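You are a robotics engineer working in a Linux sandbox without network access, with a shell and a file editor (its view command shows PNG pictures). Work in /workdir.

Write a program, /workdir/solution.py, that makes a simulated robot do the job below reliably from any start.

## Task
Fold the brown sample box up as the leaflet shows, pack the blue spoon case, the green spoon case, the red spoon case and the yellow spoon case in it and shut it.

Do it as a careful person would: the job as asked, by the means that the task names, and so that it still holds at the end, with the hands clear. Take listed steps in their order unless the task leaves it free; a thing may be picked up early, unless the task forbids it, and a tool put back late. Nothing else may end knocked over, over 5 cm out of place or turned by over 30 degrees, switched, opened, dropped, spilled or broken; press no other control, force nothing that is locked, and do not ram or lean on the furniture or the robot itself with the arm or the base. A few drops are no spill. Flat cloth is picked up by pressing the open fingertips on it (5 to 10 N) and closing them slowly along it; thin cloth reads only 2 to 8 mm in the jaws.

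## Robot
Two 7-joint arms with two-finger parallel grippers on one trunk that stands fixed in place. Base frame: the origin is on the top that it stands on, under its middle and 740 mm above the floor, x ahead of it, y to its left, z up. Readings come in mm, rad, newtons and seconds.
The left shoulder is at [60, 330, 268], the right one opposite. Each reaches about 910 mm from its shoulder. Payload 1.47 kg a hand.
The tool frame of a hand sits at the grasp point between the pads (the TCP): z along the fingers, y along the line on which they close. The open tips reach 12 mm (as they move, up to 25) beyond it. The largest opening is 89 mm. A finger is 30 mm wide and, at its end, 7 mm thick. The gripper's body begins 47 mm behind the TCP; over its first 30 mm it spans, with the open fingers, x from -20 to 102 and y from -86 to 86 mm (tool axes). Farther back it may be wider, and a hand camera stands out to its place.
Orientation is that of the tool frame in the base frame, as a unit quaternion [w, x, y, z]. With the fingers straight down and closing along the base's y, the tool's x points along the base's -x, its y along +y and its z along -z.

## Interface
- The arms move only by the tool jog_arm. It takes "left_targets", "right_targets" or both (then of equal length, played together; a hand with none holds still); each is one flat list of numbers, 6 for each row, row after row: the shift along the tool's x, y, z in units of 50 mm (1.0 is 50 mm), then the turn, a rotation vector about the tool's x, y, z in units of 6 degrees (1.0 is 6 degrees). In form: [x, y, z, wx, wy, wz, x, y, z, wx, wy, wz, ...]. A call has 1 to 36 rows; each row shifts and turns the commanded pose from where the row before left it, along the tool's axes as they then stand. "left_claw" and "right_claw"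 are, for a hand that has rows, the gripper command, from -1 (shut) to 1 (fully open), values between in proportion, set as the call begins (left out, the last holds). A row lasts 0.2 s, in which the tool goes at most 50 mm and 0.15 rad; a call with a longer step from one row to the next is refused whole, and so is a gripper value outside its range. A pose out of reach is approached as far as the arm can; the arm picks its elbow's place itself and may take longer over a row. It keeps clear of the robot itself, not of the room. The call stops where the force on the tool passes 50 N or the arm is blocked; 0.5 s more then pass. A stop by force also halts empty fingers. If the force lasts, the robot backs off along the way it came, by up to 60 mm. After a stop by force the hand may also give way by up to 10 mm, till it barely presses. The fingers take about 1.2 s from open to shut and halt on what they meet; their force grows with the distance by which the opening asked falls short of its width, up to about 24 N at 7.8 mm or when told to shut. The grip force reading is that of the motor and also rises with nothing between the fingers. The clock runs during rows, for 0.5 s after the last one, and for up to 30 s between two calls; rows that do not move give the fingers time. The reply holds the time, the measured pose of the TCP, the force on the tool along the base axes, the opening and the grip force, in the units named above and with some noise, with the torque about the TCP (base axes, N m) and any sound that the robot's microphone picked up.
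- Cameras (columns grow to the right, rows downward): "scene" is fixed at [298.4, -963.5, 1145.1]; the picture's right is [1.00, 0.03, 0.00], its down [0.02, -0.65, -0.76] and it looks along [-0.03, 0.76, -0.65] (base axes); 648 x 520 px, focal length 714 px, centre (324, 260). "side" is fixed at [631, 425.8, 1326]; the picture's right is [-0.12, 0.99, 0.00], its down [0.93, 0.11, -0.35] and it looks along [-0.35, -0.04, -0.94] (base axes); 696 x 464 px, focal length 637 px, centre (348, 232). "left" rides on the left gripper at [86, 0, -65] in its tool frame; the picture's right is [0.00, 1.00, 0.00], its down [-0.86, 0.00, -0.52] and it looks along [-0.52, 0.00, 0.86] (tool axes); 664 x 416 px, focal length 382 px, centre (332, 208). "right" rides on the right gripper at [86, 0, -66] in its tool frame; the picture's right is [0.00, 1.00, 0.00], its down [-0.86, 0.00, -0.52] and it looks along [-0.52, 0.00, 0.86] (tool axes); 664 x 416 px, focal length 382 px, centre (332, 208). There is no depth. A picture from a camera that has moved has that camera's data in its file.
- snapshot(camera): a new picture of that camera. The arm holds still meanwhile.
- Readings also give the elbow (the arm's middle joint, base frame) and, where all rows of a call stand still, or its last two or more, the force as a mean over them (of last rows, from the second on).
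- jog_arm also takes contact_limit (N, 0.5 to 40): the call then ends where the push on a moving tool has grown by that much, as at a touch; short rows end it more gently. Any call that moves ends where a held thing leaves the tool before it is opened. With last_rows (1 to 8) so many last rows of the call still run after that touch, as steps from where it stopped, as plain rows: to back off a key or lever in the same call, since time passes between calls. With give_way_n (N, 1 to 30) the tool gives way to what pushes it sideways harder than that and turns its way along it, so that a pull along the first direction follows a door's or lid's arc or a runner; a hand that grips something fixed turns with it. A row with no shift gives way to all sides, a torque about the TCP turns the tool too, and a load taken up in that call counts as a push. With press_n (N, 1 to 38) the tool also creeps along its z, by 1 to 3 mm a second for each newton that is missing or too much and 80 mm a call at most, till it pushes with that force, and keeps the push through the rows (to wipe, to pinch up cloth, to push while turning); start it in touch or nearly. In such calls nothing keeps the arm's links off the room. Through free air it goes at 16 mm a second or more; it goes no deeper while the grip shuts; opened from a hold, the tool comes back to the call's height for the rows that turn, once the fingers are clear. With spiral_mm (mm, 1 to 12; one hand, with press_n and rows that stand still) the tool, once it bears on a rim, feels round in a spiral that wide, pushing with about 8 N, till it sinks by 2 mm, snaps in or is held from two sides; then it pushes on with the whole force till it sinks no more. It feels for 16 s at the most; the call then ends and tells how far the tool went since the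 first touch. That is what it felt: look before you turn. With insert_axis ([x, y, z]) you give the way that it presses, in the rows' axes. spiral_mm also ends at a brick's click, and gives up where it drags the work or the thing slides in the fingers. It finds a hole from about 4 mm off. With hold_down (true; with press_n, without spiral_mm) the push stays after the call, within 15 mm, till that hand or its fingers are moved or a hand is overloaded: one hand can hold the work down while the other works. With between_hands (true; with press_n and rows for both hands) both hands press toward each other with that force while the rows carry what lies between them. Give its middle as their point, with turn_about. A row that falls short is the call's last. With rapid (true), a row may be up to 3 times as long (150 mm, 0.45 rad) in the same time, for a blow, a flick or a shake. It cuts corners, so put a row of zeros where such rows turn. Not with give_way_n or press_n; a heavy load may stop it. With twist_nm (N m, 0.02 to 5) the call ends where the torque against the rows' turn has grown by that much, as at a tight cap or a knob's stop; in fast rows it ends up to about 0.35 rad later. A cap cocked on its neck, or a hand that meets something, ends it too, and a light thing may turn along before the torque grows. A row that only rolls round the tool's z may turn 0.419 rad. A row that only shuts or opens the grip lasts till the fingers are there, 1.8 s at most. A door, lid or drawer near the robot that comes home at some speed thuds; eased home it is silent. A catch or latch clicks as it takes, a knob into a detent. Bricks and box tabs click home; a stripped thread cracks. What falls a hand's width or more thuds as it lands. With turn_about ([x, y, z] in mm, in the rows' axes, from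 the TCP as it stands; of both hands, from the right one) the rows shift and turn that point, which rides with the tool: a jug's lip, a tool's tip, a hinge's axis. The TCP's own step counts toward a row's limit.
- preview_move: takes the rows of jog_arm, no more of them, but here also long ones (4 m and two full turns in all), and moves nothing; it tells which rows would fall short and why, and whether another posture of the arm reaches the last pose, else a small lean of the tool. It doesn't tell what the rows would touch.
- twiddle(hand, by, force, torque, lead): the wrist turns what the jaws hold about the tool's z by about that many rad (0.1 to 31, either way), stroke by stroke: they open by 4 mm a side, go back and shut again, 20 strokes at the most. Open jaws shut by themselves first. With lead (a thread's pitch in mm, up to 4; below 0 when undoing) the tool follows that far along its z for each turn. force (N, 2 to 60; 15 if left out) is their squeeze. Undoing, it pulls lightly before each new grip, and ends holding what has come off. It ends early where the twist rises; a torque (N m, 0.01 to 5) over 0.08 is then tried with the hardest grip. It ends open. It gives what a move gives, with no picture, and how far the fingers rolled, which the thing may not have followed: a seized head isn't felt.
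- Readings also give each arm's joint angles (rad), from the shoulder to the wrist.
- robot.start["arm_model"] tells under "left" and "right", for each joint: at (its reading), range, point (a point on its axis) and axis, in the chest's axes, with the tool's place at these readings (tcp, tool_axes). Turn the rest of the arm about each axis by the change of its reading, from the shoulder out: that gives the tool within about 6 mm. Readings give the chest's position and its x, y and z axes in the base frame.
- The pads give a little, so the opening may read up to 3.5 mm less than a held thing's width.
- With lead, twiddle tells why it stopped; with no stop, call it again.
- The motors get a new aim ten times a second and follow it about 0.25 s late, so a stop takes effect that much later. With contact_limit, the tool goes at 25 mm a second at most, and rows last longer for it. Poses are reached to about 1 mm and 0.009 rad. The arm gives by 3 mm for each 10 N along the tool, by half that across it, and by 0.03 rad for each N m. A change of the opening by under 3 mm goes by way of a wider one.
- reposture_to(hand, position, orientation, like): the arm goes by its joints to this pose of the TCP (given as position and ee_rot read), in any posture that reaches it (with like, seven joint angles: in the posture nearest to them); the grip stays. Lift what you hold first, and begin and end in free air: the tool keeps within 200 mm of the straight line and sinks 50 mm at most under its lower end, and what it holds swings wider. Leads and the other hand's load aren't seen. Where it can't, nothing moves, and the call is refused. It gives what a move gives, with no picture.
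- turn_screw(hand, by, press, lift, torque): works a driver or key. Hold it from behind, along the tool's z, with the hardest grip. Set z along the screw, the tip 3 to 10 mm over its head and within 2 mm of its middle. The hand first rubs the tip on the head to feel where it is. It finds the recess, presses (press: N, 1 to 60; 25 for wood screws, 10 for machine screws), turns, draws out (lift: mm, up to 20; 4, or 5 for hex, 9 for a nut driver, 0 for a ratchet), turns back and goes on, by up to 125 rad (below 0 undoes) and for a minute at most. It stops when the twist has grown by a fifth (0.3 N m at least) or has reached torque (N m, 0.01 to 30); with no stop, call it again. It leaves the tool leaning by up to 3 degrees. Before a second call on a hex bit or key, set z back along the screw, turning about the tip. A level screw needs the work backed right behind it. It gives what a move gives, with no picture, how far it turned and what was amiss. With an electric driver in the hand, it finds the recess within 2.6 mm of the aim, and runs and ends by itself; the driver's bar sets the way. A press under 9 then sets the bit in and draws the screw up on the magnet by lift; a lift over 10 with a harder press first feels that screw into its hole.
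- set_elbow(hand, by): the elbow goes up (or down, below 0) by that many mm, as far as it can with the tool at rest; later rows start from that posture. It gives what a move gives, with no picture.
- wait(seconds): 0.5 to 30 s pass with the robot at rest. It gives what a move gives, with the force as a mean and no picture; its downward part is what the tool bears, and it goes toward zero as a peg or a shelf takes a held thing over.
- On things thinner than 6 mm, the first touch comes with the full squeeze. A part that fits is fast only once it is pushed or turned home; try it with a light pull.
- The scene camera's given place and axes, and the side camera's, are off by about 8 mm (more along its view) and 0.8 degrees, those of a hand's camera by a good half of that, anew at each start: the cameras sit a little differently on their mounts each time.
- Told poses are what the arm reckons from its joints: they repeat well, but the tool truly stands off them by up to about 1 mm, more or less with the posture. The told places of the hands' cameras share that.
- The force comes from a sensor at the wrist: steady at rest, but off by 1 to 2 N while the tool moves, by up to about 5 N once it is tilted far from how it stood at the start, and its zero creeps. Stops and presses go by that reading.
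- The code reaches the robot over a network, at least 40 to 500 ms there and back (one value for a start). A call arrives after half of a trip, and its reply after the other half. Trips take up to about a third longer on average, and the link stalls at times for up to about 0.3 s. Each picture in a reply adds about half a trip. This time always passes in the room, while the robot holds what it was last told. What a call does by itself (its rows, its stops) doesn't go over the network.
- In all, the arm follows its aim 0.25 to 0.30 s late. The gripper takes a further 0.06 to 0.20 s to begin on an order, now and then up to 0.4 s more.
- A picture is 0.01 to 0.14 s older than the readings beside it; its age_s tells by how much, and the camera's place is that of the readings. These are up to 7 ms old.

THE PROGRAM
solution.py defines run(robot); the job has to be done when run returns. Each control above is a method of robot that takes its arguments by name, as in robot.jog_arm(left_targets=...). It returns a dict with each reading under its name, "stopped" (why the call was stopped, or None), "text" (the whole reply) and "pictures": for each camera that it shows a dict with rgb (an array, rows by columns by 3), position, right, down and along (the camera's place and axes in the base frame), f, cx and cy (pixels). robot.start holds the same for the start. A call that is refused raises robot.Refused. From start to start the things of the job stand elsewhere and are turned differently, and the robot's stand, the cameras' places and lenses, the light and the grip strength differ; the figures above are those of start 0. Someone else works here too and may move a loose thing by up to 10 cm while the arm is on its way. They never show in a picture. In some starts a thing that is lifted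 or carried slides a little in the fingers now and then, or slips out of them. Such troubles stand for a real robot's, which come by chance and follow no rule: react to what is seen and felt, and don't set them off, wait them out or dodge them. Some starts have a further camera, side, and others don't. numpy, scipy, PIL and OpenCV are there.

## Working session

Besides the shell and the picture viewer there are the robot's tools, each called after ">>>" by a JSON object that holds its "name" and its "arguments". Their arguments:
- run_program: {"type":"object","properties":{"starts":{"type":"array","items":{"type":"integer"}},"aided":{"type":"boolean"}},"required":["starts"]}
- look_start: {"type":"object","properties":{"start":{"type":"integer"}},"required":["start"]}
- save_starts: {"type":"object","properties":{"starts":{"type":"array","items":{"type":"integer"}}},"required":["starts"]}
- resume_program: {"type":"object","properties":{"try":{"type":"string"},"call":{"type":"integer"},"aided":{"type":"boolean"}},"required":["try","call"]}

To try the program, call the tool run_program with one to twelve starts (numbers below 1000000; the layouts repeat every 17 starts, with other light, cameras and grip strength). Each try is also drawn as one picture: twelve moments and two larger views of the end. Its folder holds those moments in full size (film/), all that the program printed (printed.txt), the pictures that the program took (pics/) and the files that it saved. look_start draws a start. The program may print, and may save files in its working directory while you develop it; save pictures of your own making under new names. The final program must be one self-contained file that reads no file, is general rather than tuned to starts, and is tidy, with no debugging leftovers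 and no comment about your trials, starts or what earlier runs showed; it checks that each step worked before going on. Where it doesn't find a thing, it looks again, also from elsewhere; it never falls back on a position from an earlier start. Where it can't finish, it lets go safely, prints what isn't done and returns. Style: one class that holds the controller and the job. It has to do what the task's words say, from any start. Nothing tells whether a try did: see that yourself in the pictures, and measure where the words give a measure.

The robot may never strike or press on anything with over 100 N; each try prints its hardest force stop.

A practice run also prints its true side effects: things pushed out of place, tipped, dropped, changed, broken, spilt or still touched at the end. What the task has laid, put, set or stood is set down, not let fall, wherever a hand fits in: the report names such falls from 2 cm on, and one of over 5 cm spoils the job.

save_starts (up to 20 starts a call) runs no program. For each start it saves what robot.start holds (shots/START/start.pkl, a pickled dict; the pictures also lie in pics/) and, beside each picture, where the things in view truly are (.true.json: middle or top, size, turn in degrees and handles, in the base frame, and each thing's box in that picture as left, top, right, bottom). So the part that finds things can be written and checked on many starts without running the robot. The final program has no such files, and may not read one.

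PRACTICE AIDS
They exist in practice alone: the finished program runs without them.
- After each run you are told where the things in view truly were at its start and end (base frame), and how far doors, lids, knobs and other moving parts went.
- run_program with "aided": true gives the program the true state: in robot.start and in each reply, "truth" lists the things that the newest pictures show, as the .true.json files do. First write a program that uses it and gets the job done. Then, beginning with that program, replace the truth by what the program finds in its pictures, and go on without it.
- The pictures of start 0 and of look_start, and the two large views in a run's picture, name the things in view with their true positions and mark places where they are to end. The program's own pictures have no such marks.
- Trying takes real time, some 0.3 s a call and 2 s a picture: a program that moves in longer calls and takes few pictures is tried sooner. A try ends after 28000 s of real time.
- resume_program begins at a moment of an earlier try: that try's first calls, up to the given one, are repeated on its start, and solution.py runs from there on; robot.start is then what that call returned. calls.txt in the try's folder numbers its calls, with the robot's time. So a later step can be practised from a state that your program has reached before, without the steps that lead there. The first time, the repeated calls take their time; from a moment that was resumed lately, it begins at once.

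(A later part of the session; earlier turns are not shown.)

```bash
cd /workdir; ls; wc -l src/*; cat src/a_head.py src/b_util.py src/b_init.py
```

```text
build.sh
dev
lg.sh
mk.py
montage.py
pic.py
pics
runs
shots
solution.py
src
start0
survey.pkl
sv
v
   83 src/a_head.py
   20 src/b_init.py
  187 src/b_util.py
  250 src/c_motion.py
  374 src/d_vision.py
  235 src/e_plan.py
  291 src/f_ops.py
  131 src/g_job.py
    4 src/h_run.py
 1575 total
"""Fold the sample box, pack the four spoon cases and shut the lid.

Lengths are in mm and angles in degrees.  A pose is (TCP, tool axes).  The box frame has its origin
under the middle of the box's floor, u toward the front wall, v to the left of u and z up; a place
is (x, y, angle) of that frame on the table.
"""
import itertools
import re
from collections import Counter
from contextlib import suppress
from types import SimpleNamespace

import cv2
import numpy as np
from scipy import ndimage, sparse
from scipy.optimize import least_squares
from scipy.sparse.csgraph import connected_components, dijkstra
from scipy.spatial import ConvexHull, cKDTree
from scipy.spatial.transform import Rotation

HANDS = ('left', 'right')
OTHER = {'left': 'right', 'right': 'left'}
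U, V, UP = np.eye(3)

# The arm: each link's end in that link's axes, and the joints that turn the other way on the left.
UPPER_ARM, FOREARM, WRIST = np.array([[52.5, 0, 293], [-77.5, 0, 342.5], [-76, 0, 247]])
MIRROR = {'left': np.array([-1, 1, -1, 1, -1, 1, -1]), 'right': np.ones(7)}
FOOT_RADIUS, ELBOW_ROOM = 64.0, 200.0
# The hand as balls in the tool frame: x, y, z, radius, and the share of the opening added to y.
HAND = np.array([[0, s * y, z, r, s * k] for y, z, r, k in
                 ((3, 11, 13, .5), (5, -10, 16, .5), (22, -40, 23, .42), (13, -78, 38, 0), (13, -112, 38, 0))
                 for s in (1, -1)]
                + [[-40, 0, -102, 25, 0], [52, 0, -108, 20, 0], [92, 0, -82, 27, 0],
                   [0, 0, -158, 43, 0], [0, 0, -203, 45, 0], [0, 0, -247, 48, 0]], float)
LINK_BALLS, WRIST_BALLS = 6, 14
RADII = np.r_[HAND[:, 3], 58, 58, 58, 60, 66, 62]
CAMERA_PLACE = np.array([86.0, 0.0, -65.0])
CAMERA_AXES = np.array([[0, -.855, -.519], [1, 0, 0], [0, -.519, .855]])
STEREO_STEPS = CAMERA_AXES.T[:2] * [[45], [-45]]
FULL_GAP = 88.8
HOVER, LOOKOUT = 125.0, 270.0

# The map of the room: its lowest corner, its number of cells and their size.
MAP_CORNER, MAP_SHAPE, CELL = np.array([-400.0, -1000.0, 0.0]), (130, 200, 45), 10.0
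AREA = np.array([(x, y, 0) for x in range(0, 601, 50) for y in range(-650, 651, 50)], float)

# The blank: panel -> (the panel it hangs on, a point of its crease, the way out from there, outline).
CARD = 3.0
PANELS = {
    'floor': (None, (0, 0), U, [(-66.5, -91.5), (66.5, -91.5), (66.5, 91.5), (-66.5, 91.5)]),
    'front wall': ('floor', (66.5, 0), U, [(66.5, -91.5), (113.5, -91.5), (113.5, 91.5), (66.5, 91.5)]),
    'wall top': ('front wall', (113.5, 0), U, [(113.5, -89), (119.5, -89), (119.5, 89), (113.5, 89)]),
    'inner wall': ('wall top', (119.5, 0), U, [(119.5, -89), (165.5, -87), (165.5, 87), (119.5, 89)]),
    'back wall': ('floor', (-66.5, 0), -U, [(-66.5, -91.5), (-113.5, -91.5), (-113.5, 91.5), (-66.5, 91.5)]),
    'lid': ('back wall', (-113.5, 0), -U, [(-113.5, -87), (-236, -87), (-236, 87), (-113.5, 87)]),
    'flap': ('lid', (-236, 0), -U, [(-236, -82), (-274, -70), (-274, 70), (-236, 82)]),
}
SIDES = {'left': -1, 'right': 1}
for side_name, sign in SIDES.items():
    for part, (parent, crease, out, corners) in {
        'side': ('floor', (0, 91.5), V, [(-63.5, 91.5), (63.5, 91.5), (63.5, 138.5), (-63.5, 138.5)]),
        'front ear': (side_name + ' side', (63.5, 115), U,
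                      [(63.5, 93.5), (123.5, 93.5), (123.5, 127), (103.5, 137), (63.5, 137)]),
        'back ear': (side_name + ' side', (-63.5, 115), -U,
                     [(-63.5, 93.5), (-117.5, 93.5), (-117.5, 127), (-97.5, 137), (-63.5, 137)]),
        'wing': ('lid', (-185, 87), V, [(-119, 87), (-125, 101), (-139, 114.5), (-160, 126), (-214, 126), (-229, 87)]),
        'tab': ('inner wall', (165.5, 51), U, [(165.5, 33), (168.5, 33), (168.5, 69), (165.5, 69)]),
    }.items():
        PANELS[side_name + ' ' + part] = (parent, np.multiply(crease, (1, sign)), out * (1, sign, 1),
                                          np.multiply(corners, (1, sign)))
LID_PIVOT, BACK_HEIGHT, LID_LENGTH = np.array([-66.5, 0, CARD / 2]), 47.0, 122.5
PINCH = np.array([63.5, 0, 17])
CREASED = ['left side', 'right side', 'flap', 'left wing', 'right wing']
ROLLED = dict.fromkeys(['front wall', 'wall top', 'inner wall', 'left side', 'right side',
                        'left front ear', 'right front ear'], 90.0)
SHUT = dict.fromkeys(['back wall', 'lid', 'flap', 'left wing', 'right wing', 'left back ear', 'right back ear'], 90.0)

# The cases: their width, the corners of their dark outline, the range of hue and the saturation of each, and their places in the box.
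CASE_WIDTH = 36.0
CASE_CORNERS = np.array(list(itertools.product((-29, 29), (-16, 16), (5, 20))), float)
HUES = {'blue': (195, 245, .6), 'green': (95, 175, .42), 'red': (-20, 14, .6), 'yellow': (38, 65, .65)}
SLOTS = np.array([(u, v, 0) for u in (-29, 23) for v in (-42, 42)], float)
GRASP_GAP, GRASP_HEIGHT = 52.0, 8.0


class Trouble(Exception):
    """A move or a step did not go as it should."""


class NoWay(Trouble):
    """An arm cannot get to where it is wanted."""


def sin(angle):
    return np.sin(np.radians(angle))


def cos(angle):
    return np.cos(np.radians(angle))


def wrap(angle, period=360.0):
    return (angle + period / 2) % period - period / 2


def norm(vector):
    return np.linalg.norm(vector, axis=-1)


def unit(vector):
    return vector / np.maximum(norm(vector), 1e-9)[..., None]


def dot(a, b):
    return (a * b).sum(-1)


def bearing(vector):
    return np.degrees(np.arctan2(vector[..., 1], vector[..., 0]))


def heading(angle):
    return np.stack([cos(angle), sin(angle), np.zeros_like(angle, float)], -1)


def yaw(angle):
    first = heading(angle)
    return np.stack([first, np.cross(UP, first), first * 0 + UP], -1)


def grid(*values):
    return np.stack(np.meshgrid(*values, indexing='ij'), -1).astype(float)


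def axes(fingers, camera):
    """Tool axes from the way the fingers point and the side that the camera is on."""
    z = unit(fingers)
    x = unit(camera - z * dot(camera, z))
    return np.column_stack([x, np.cross(z, x), z])


def leaning(toward, angle):
    """The way the fingers point when the hand's body leans toward a level direction."""
    return -toward * sin(angle) - UP * cos(angle)


def tip_pose(point, fingers, camera, gap=0.0):
    """The pose that puts the middle between the fingertips at a point."""
    turn = axes(fingers, camera)
    reach = np.sqrt(55.0 ** 2 - (gap / 2 - 9.6) ** 2) - 29.85
    return np.asarray(point, float) - turn[:, 2] * reach, turn


def moved(pose, by):
    return pose[0] + by, pose[1]


def above(pose, height):
    return moved(pose, UP * max(0.0, height - pose[0][2]))


def stack(poses):
    return np.array([pose[0] for pose in poses]), np.array([pose[1] for pose in poses])


def subdivided(poses, step):
    """A way through poses in steps that a row can take."""
    way = poses[:1]
    for (point, turn), (goal, goal_turn) in zip(poses, poses[1:]):
        twist = Rotation.from_matrix(turn.T @ goal_turn).as_rotvec()
        count = max(1, int(np.ceil(max(norm(goal - point) / step, norm(twist) / .12) - 1e-6)))
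        way += [(point + (goal - point) * share, turn @ Rotation.from_rotvec(twist * share).as_matrix())
                for share in np.arange(1, count + 1) / count]
    return way


def rows(way):
    """The flat list of rows that leads from each of these poses to the next."""
    points, turns = stack(way)
    back = turns[:-1].transpose(0, 2, 1)
    shifts = (back @ np.diff(points, axis=0)[..., None])[..., 0]
    twists = Rotation.from_matrix(back @ turns[1:]).as_rotvec(degrees=True)
    return np.c_[shifts / 50, twists / 6].round(7).ravel().tolist()


def spread(place, points):
    """Points of the box frame in the base frame, for one place or for a stack of them."""
    place = np.asarray(place, float)
    return points @ np.swapaxes(yaw(place[..., 2]), -1, -2) + (place * (1, 1, 0))[..., None, :]


def placed(place, pose):
    """A pose of the box frame in the base frame."""
    return spread(place, pose[0][None])[0], yaw(place[2]) @ pose[1]


def rim(corners, spacing):
    """Points along the edges of a polygon."""
    return np.concatenate([np.linspace(a, b, int(norm(b - a) / spacing) + 1, endpoint=False)
                           for a, b in zip(corners, np.roll(corners, -1, 0))])


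def panels(folds):
    """The corners of each panel, its outer face first, at these angles of the creases."""
    frames, shape = {None: (np.eye(3), np.zeros(3))}, {}
    for name, (parent, crease, out, corners) in PANELS.items():
        turn, shift = frames[parent]
        angle, pivot = folds.get(name, 0.0), np.array([*crease, CARD / 2])
        if angle:
            bend = Rotation.from_rotvec(np.cross(out, UP) * angle, degrees=True).as_matrix()
            turn, shift = turn @ bend, shift + turn @ (pivot - bend @ pivot)
        frames[name] = turn, shift
        shape[name] = np.array([(u, v, z) for z in (0, CARD) for u, v in corners]) @ turn.T + shift
    return shape


def edges(folds, names=PANELS, spacing=20.0):
    """Points along the edges of these panels."""
    shape = panels(folds)
    return np.concatenate([rim(shape[name][:len(shape[name]) // 2], spacing) for name in names])


def family(name):
    """A panel and all that hang on it."""
    return [name] * (name in PANELS) + [kin for child in PANELS if PANELS[child][0] == name for kin in family(child)]


def outcomes(name):
    """The angles at which the creases may stand after a try at a step, the intended ones first."""
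    if name in CREASED:
        return [{**dict.fromkeys(family(name), -33.0 * (angle > 40)), name: angle} for angle in (83, 0, 12, 30, 55)]
    if 'ear' in name:
        return [{name: angle} for angle in (80, -33, 0, 30)]
    if name == 'front wall':
        return [ROLLED] + [dict(zip(ROLLED, (*angles, 77, 77, 80, 80)))
                           for angles in ((0, 0, 0), (3, 3, 8), (25, 20, 0), (25, 40, 20), (45, 60, 40))]
    raised = [{**SHUT, 'back wall': angle, 'lid': angle} for angle in (25, 0, 8, 16, 34, 45)]
    shut = [{**SHUT, 'lid': angle} for angle in (90, 80, 70, 55)]
    return {'back wall': raised, 'lid': shut + raised}.get(name, [{}])


def stance(work, hold=(), gaps=(0, 0), hands=HANDS, **details):
    """A way to do a step: key poses of the working and the holding hand, their openings, and who may work."""
    return SimpleNamespace(work=work, hold=hold, gaps=gaps, hands=hands, **details)


def holding(point, away, camera):
    """The pose of shut fingertips on flat card, with the hand leaning away from the work."""
    return tip_pose(point + CARD * UP, leaning(away, 15), camera)


def upright(origin, out, camera):
    """A function that gives the pose of shut, upright fingertips by distance out from a point and height."""
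    return lambda distance, height: tip_pose(origin + out * distance + UP * height, -UP, camera)


def lid_end(back, lid):
    """Where the lid's far crease is at these angles of the back wall and the lid."""
    return LID_PIVOT + BACK_HEIGHT * rising(back) + LID_LENGTH * rising(back + lid)


def rising(angle):
    """The direction of a panel behind the floor that has risen by an angle."""
    return UP * sin(angle) - U * cos(angle)


def pushing(point, lean, camera, under=0.0, gap=0.0):
    """The pose in which the front finger, leaning back, has a point on its face this far from its tip."""
    fingers, face = leaning(-U, lean), rising(180 - lean)
    return tip_pose(point + fingers * under - face * (gap / 2 + min(12, 6.5 + under / 4)), fingers, camera, gap)


class Job:
    """The controller of both arms, and the job that it does with them."""

    def __init__(self, robot):
        start = robot.start
        self.robot, self.last = robot, start
        self.shoulder = {hand: np.add(start['chest position'], start['arm_model'][hand]['point'][1]) for hand in HANDS}
        self.aim = {hand: self.pose(hand) for hand in HANDS}
        self.zero = {hand: np.zeros(3) for hand in HANDS}
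        self.load = {hand: 0.0 for hand in HANDS}
        self.mounts = np.zeros((2, 6))
        self.tints = {hand: np.ones(3, np.float32) for hand in HANDS}
        self.place, self.folds, self.cases, self.slots = None, {}, {}, {}
        self.done, self.tries, self.barred, self.calibrated, self.clicks = set(), Counter(), [], False, 0
        self.table = np.zeros((0, 3))
        self.inside = np.array([picture['position'] for picture in start['pictures'].values()], float)
        arms = [self.discs(self.balls_now(hand)[0], RADII + 45) for hand in HANDS]
        self.chart(np.zeros((0, 3)), np.concatenate([*arms, self.discs(list(self.shoulder.values()), ELBOW_ROOM)]))
```

```bash
cd /workdir; cat src/f_ops.py
```

```text
    def move_box(self, steps):
        """Slide the box, leg by leg, to a place that suits the next steps."""
        failed = []
        for _ in range(10):
            layer, hand, pose, leg, last = self.plan_move(steps, failed)
            self.grip(dict.fromkeys(HANDS, 0))
            try:
                self.travel({hand: placed(self.place, above(pose, HOVER))}, [placed(place, pose) for place in leg[::-2]])
            except NoWay:
                failed.append(layer)
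                continue
            self.confirm([hand])
            self.slide(hand, pose, leg)
            last, failed = last and norm(self.place - leg[-1]) < 1, []
            self.let_go()
            self.locate([hand])
            if last:
                break

    def slide(self, hand, pose, leg):
        """Take hold of the box and lead it through these places, as far as the elbow keeps its posture."""
        if self.done:
            self.pinch(hand, pose, 6 if 'front wall' in self.done else 1.5)
            self.nudge(hand, UP)
        else:
            self.press(hand, pose, 11)
        for first in range(1, len(leg), 3):
            pose = moved(pose, UP * (self.aim[hand][0] - pose[0]))
            self.jog({hand: [placed(place, pose) for place in leg[first:first + 3]]}, step=14)
            self.place = leg[first:first + 3][-1]
            if norm(self.force(hand)[:2]) > 12:
                raise Trouble('the box is stuck')
            if not self.done:
                self.bear(hand, 11)
            elif self.gap(hand) < 1:
                raise Trouble('the box has slipped out of the fingers')
            if norm(self.posture(hand, *stack([self.aim[hand]]))[0][3][0] - self.last[hand + '_elbow']) > 130:
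                break

    # ------------------------------------------------------------------ touching the box

    def begin(self, way, hand):
        """Bring both hands over their first poses and make sure of the box's place."""
        self.grip(dict.fromkeys(HANDS, 0))
        self.travel({name: placed(self.place, above(poses[0], HOVER))
                     for name, poses in ((hand, way.work), (OTHER[hand], way.hold))})
        self.confirm(HANDS)

    def descend(self, hand, pose):
        """Come straight down to a pose, and stop at any touch on the way."""
        self.go(hand, [above(pose, self.aim[hand][0][2])])
        self.tare(hand)
        self.go(hand, [pose], step=5, limit=7)

    def bear(self, hand, newtons):
        """Bring the downward push of a hand to about this force."""
        for _ in range(12):
            missing = newtons - self.force(hand)[2]
            if -8 < missing < 3:
                return
            self.nudge(hand, -UP * np.clip(missing / 12, -1, 1.5) - UP * .25 * np.sign(missing), step=.5)
        raise Trouble('the %s hand finds nothing to press on' % hand)

    def press(self, hand, pose, newtons):
        self.descend(hand, moved(pose, 7 * UP))
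        self.go(hand, [moved(pose, UP)], step=1)
        self.bear(hand, newtons)

    def pinch(self, hand, pose, thickness):
        """Take hold of standing card that is at least this thick."""
        self.grip({hand: 24})
        self.descend(hand, pose)
        self.grip({hand: 0})
        if not thickness < self.gap(hand) < thickness + 8:
            raise Trouble('the %s hand has not got the card' % hand)

    def let_go(self, hands=HANDS):
        """Open a pinch, ease off a press and rise."""
        low = [hand for hand in hands if self.aim[hand][0][2] < HOVER - 1]
        self.grip({hand: 24 for hand in hands if 1 < self.gap(hand) < 18})
        if low:
            self.jog({hand: [moved(self.aim[hand], -10 * self.aim[hand][1][:, 2])] for hand in low}, step=5)
            self.rise(low)

    def prise(self, hand, at, out, length, newtons, arcs):
        """Catch the edge of a flat panel by friction and bend it up, so that it stays a little off the table."""
        self.descend(hand, at(length + 12, 4))
        self.go(hand, [at(length + 12, -.6)], step=.8)
        for _ in range(3):
            if self.force(hand)[2] < 1:
                self.nudge(hand, -.6 * UP)
        self.nudge(hand, -6.5 * out, step=1)
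        for _ in range(7):
            missing = newtons - self.force(hand) @ out
            if missing > 1.5:
                self.nudge(hand, -out * min(3, missing / 3), step=.5)
        angle = 0
        for arc in arcs:
            start, edge = self.aim[hand], [out * cos(a) + UP * sin(a) for a in np.linspace(angle, angle + arc, 6)]
            push = self.force(hand) @ edge[0]
            if push < 1.5:
                break
            inward = np.clip((newtons - push) / 4, -1.5, 1.5) * edge[0]
            self.jog({hand: [moved(start, yaw(self.place[2]) @ (length * (edge[k] - edge[0]) - inward * k / 5))
                             for k in range(1, 6)]})
            angle += arc
        self.nudge(hand, 10 * (out + UP))
        self.go(hand, [at(length + 14, 45)])

    def settle(self, name, least):
        """Rise, see how a crease stands, and note its step as done if it is bent far enough."""
        self.let_go()
        self.look(HANDS, outcomes(name))
        if self.folds[name] < least:
            raise Trouble('the %s stands at only %.0f degrees' % (name, self.folds[name]))
        self.done.add(name)

    # ------------------------------------------------------------------ the steps

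    def crease(self, name, way, hand):
        """Lift a side, a wing or the flap and fold it right over, so that it springs back to upright."""
        at, length = way.at, way.length
        self.begin(way, hand)
        self.press(OTHER[hand], way.hold[0], 27)
        self.confirm([hand], slack=3)
        if self.folds.get(name, 0) < 15:
            self.prise(hand, at, way.out, length, (14, 12, 16)[self.tries[name] % 3], (8, 10, 12))
        radius, last = (33, 171) if 'side' in name else (28, 168)
        under = 1 - length * sin(10)
        path = [at(length * cos(a) + 4.5, length * sin(a) + under) for a in np.linspace(10, 50, 8)]
        path += [at(length * cos(a) + 8, min(radius, length * sin(50) + under)) for a in (60, 70, 80)]
        path += [at(radius * cos(a) + 1.5 * sin(a) + 6.5 * min(1, (180 - a) / 30), 1.5 + radius * sin(a) - 1.5 * cos(a))
                 for a in np.linspace(90, last, 10)]
        self.go(hand, [at(length + 14, 45), at(length + 14, 1), *path], step=6, rest=1)
        self.nudge(hand, 60 * UP, step=15)
        self.settle(name, 65)

    def tuck_ear(self, name, way, hand):
        """Sweep an ear round into the box, so that it springs back to square."""
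        self.begin(way, hand)
        self.press(OTHER[hand], way.hold[0], 20)
        self.confirm([hand], slack=3)
        self.descend(hand, way.path[0])
        self.go(hand, way.path[1:], rest=1)
        self.go(hand, way.path[-2:-10:-2])
        self.settle(name, 55)

    def roll_front(self, name, way, hand):
        """Stand the front wall up, roll its top over the ears, pinch the inner wall home and press its tabs in."""
        at, clicks = way.at, self.clicks
        self.begin(way, hand)
        self.press(OTHER[hand], way.hold[0], 25)
        self.confirm([hand], slack=3)
        if self.folds.get(name, 0) < 15:
            self.lift_front(hand, way, (12, 14, 11)[self.tries[name] % 3])
        over = [at(90.5 + 33 * cos(a), 48.5 + 33 * sin(a)) for a in range(100, 161, 15)]
        if self.folds[name] < 70:
            self.go(hand, [at(167, 110), at(167, 58)], gap=40)
            self.go(hand, [at(127, 68), at(97, 78), *over], step=6)
        else:
            self.go(hand, [above(over[-1], HOVER), over[-1]], gap=40, step=20)
        for _ in range(3):
            self.go(hand, [at(58, 50), at(56, 37), at(54, 28)], step=3)
            # The inner wall's edge has to ride over the floor, so the last steps draw it up a little.
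            for gap, u, height in ((34, 54, 20), (29, 56, 14), (29, 57, 5), (0, 61, 5), (0, 64, 8), (0, 66, 11), (0, 67, 14)):
                if self.gap(hand) > 12:
                    self.bear(OTHER[hand], 25)
                    self.go(hand, [at(u, height)], gap=gap, step=2, rest=2)
            thickness = self.gap(hand)
            self.grip({hand: 24 if thickness < 12 else 40})
            if thickness < 12:
                break
        if not 6 < thickness < 12:
            raise Trouble('the front wall is %.0f mm thick' % thickness)
        self.folds.update(ROLLED)
        self.let_go([hand])
        self.grip({hand: 0})
        self.confirm([hand], slack=6)
        self.press(hand, at(63.5, 52), 30)
        self.settle(name, 80)
        if self.clicks == clicks and self.tries[name] < 2:
            self.done.remove(name)
            raise Trouble('the tabs did not click home')

    def lift_front(self, hand, way, newtons):
        """Prise the inner wall's edge up, take it and bend the front wall once, so that it stays off the table."""
        at = way.at
        self.prise(hand, way.edge, U, 52, newtons, (10, 12, 13, 15))
        self.go(hand, [at(149, 40)], gap=60, rest=4)
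        self.descend(hand, at(149, 1.5))
        self.go(hand, [at(135, 2), at(116, 8)], step=5)
        self.go(hand, [at(116, 14)], gap=0, rest=5)
        if self.gap(hand) < 1.5:
            raise Trouble('the inner wall did not lift')
        self.go(hand, [at(68 + 48 * cos(a), 14 + 47 * sin(a)) for a in range(10, 91, 10)], step=5)
        self.go(hand, [at(72, 70)], gap=40, rest=3)
        self.go(hand, [at(85, 110)])
        self.folds.update({'front wall': 25.0, 'wall top': 20.0, 'inner wall': 0.0})

    def pack(self, colour, way, hand):
        """Take a case and set it down in its place in the box."""
        self.grip({hand: GRASP_GAP, OTHER[hand]: 0})
        self.travel({hand: self.approach(placed(way.case, way.taken))})
        if not self.spot_cases([self.snap(hand)], [colour]):
            del self.cases[colour]
            raise Trouble('the %s case is not where it was' % colour)
        shift = self.cases[colour] - way.case
        shift[2] = wrap(shift[2], 180)
        if abs(shift).max() > 12:
            raise Trouble('the %s case has moved' % colour)
        grasp = placed(way.case + shift, way.taken)
        self.jog({hand: [self.approach(grasp), moved(grasp, -30 * grasp[1][:, 2])]}, step=20)
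        self.jog({hand: [grasp]}, step=5, limit=7)
        self.grip({hand: 0})
        del self.cases[colour]
        if not 14 < self.gap(hand) < 41:
            self.grip({hand: GRASP_GAP})
            raise Trouble('the %s case is not in the fingers' % colour)
        self.load[hand] = 12.0
        try:
            self.rise([hand])
            self.travel({hand: placed(self.place, above(way.work[0], HOVER))})
            self.confirm([hand])
            self.set_down(hand, placed(self.place, way.work[0]))
        except Trouble:
            if self.gap(hand) > 10:
                self.rise([hand])
                self.travel({hand: above(grasp, HOVER)})
                self.set_down(hand, grasp)
            raise
        finally:
            self.load[hand] = 0.0
        self.rise([hand])
        self.spot_cases([self.snap(hand)], [colour])
        self.slots[colour] = way.slot
        self.done.add(colour)

    def set_down(self, hand, pose):
        """Lower the held case till it stands, and open the fingers a little."""
        if self.gap(hand) < 10:
            raise Trouble('the case has slipped out')
        self.jog({hand: [above(pose, self.aim[hand][0][2])]})
        try:
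            self.jog({hand: [moved(pose, -UP)]}, step=5, limit=6)
        except Trouble:
            if self.gap(hand) < 10 or self.aim[hand][0][2] > pose[0][2] + 12:
                raise
        self.grip({hand: self.gap(hand) + 8})

    def raise_back(self, name, way, hand):
        """Lift the lid by its flap, then push it up till the back wall stands, which creases both."""
        self.begin(way, hand)
        self.pinch(OTHER[hand], way.hold[0], 6)
        self.confirm([hand], slack=3)
        if self.folds.get(name, 0) < 5:
            self.pinch(hand, way.pinch[0], 1.5)
            self.go(hand, way.pinch[1:] + way.pinch[-2:3:-1], step=10)
            self.grip({hand: 30})
            self.jog({hand: [moved(self.aim[hand], -56 * self.aim[hand][1][:, 2])]})
            self.folds.update({'back wall': 7.0, 'lid': 8.0})
        self.go(hand, [above(way.work[2], 135)], gap=0)
        self.descend(hand, way.work[2])
        self.go(hand, way.push, step=10)
        self.go(hand, [moved(pose, -3 * U) for pose in way.push[-4:4:-2]])
        self.nudge(hand, -40 * U)
        self.settle(name, 18)

    def shut_lid(self, name, way, hand):
        """Push the lid over against a hand that stops the box, tuck the flap in with that hand and press the lid home."""
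        other, press, stop = OTHER[hand], way.press, way.stop
        self.begin(way, hand)
        self.grip({hand: 84, other: 80})
        self.descend(other, way.hold[0])
        self.go(other, [stop(69, 33.5)], step=5)
        self.descend(hand, way.work[0])
        self.go(hand, way.push, step=10)
        self.go(hand, [press(55, -15), press(62, -5), press(68)], step=5)
        self.go(other, [stop(78, 35), stop(78, 68)], step=10)
        self.go(other, [stop(53, 68)], step=3)
        self.go(hand, [press(76)], step=1.5, limit=12)
        self.go(other, [stop(80, 72), stop(90, 85)], step=8)
        for angle in (80, 84, 87, 89):
            self.go(hand, [press(angle)], step=1.5)
            if self.force(hand)[2] > 12:
                raise Trouble('the lid jams at %d degrees' % angle)
        self.bear(hand, 15)
        self.last = self.robot.wait(seconds=5)
        self.nudge(hand, 12 * UP - 2 * U, step=2)
        self.nudge(hand, 40 * UP - 20 * U, step=6)
        self.settle(name, 84)
```

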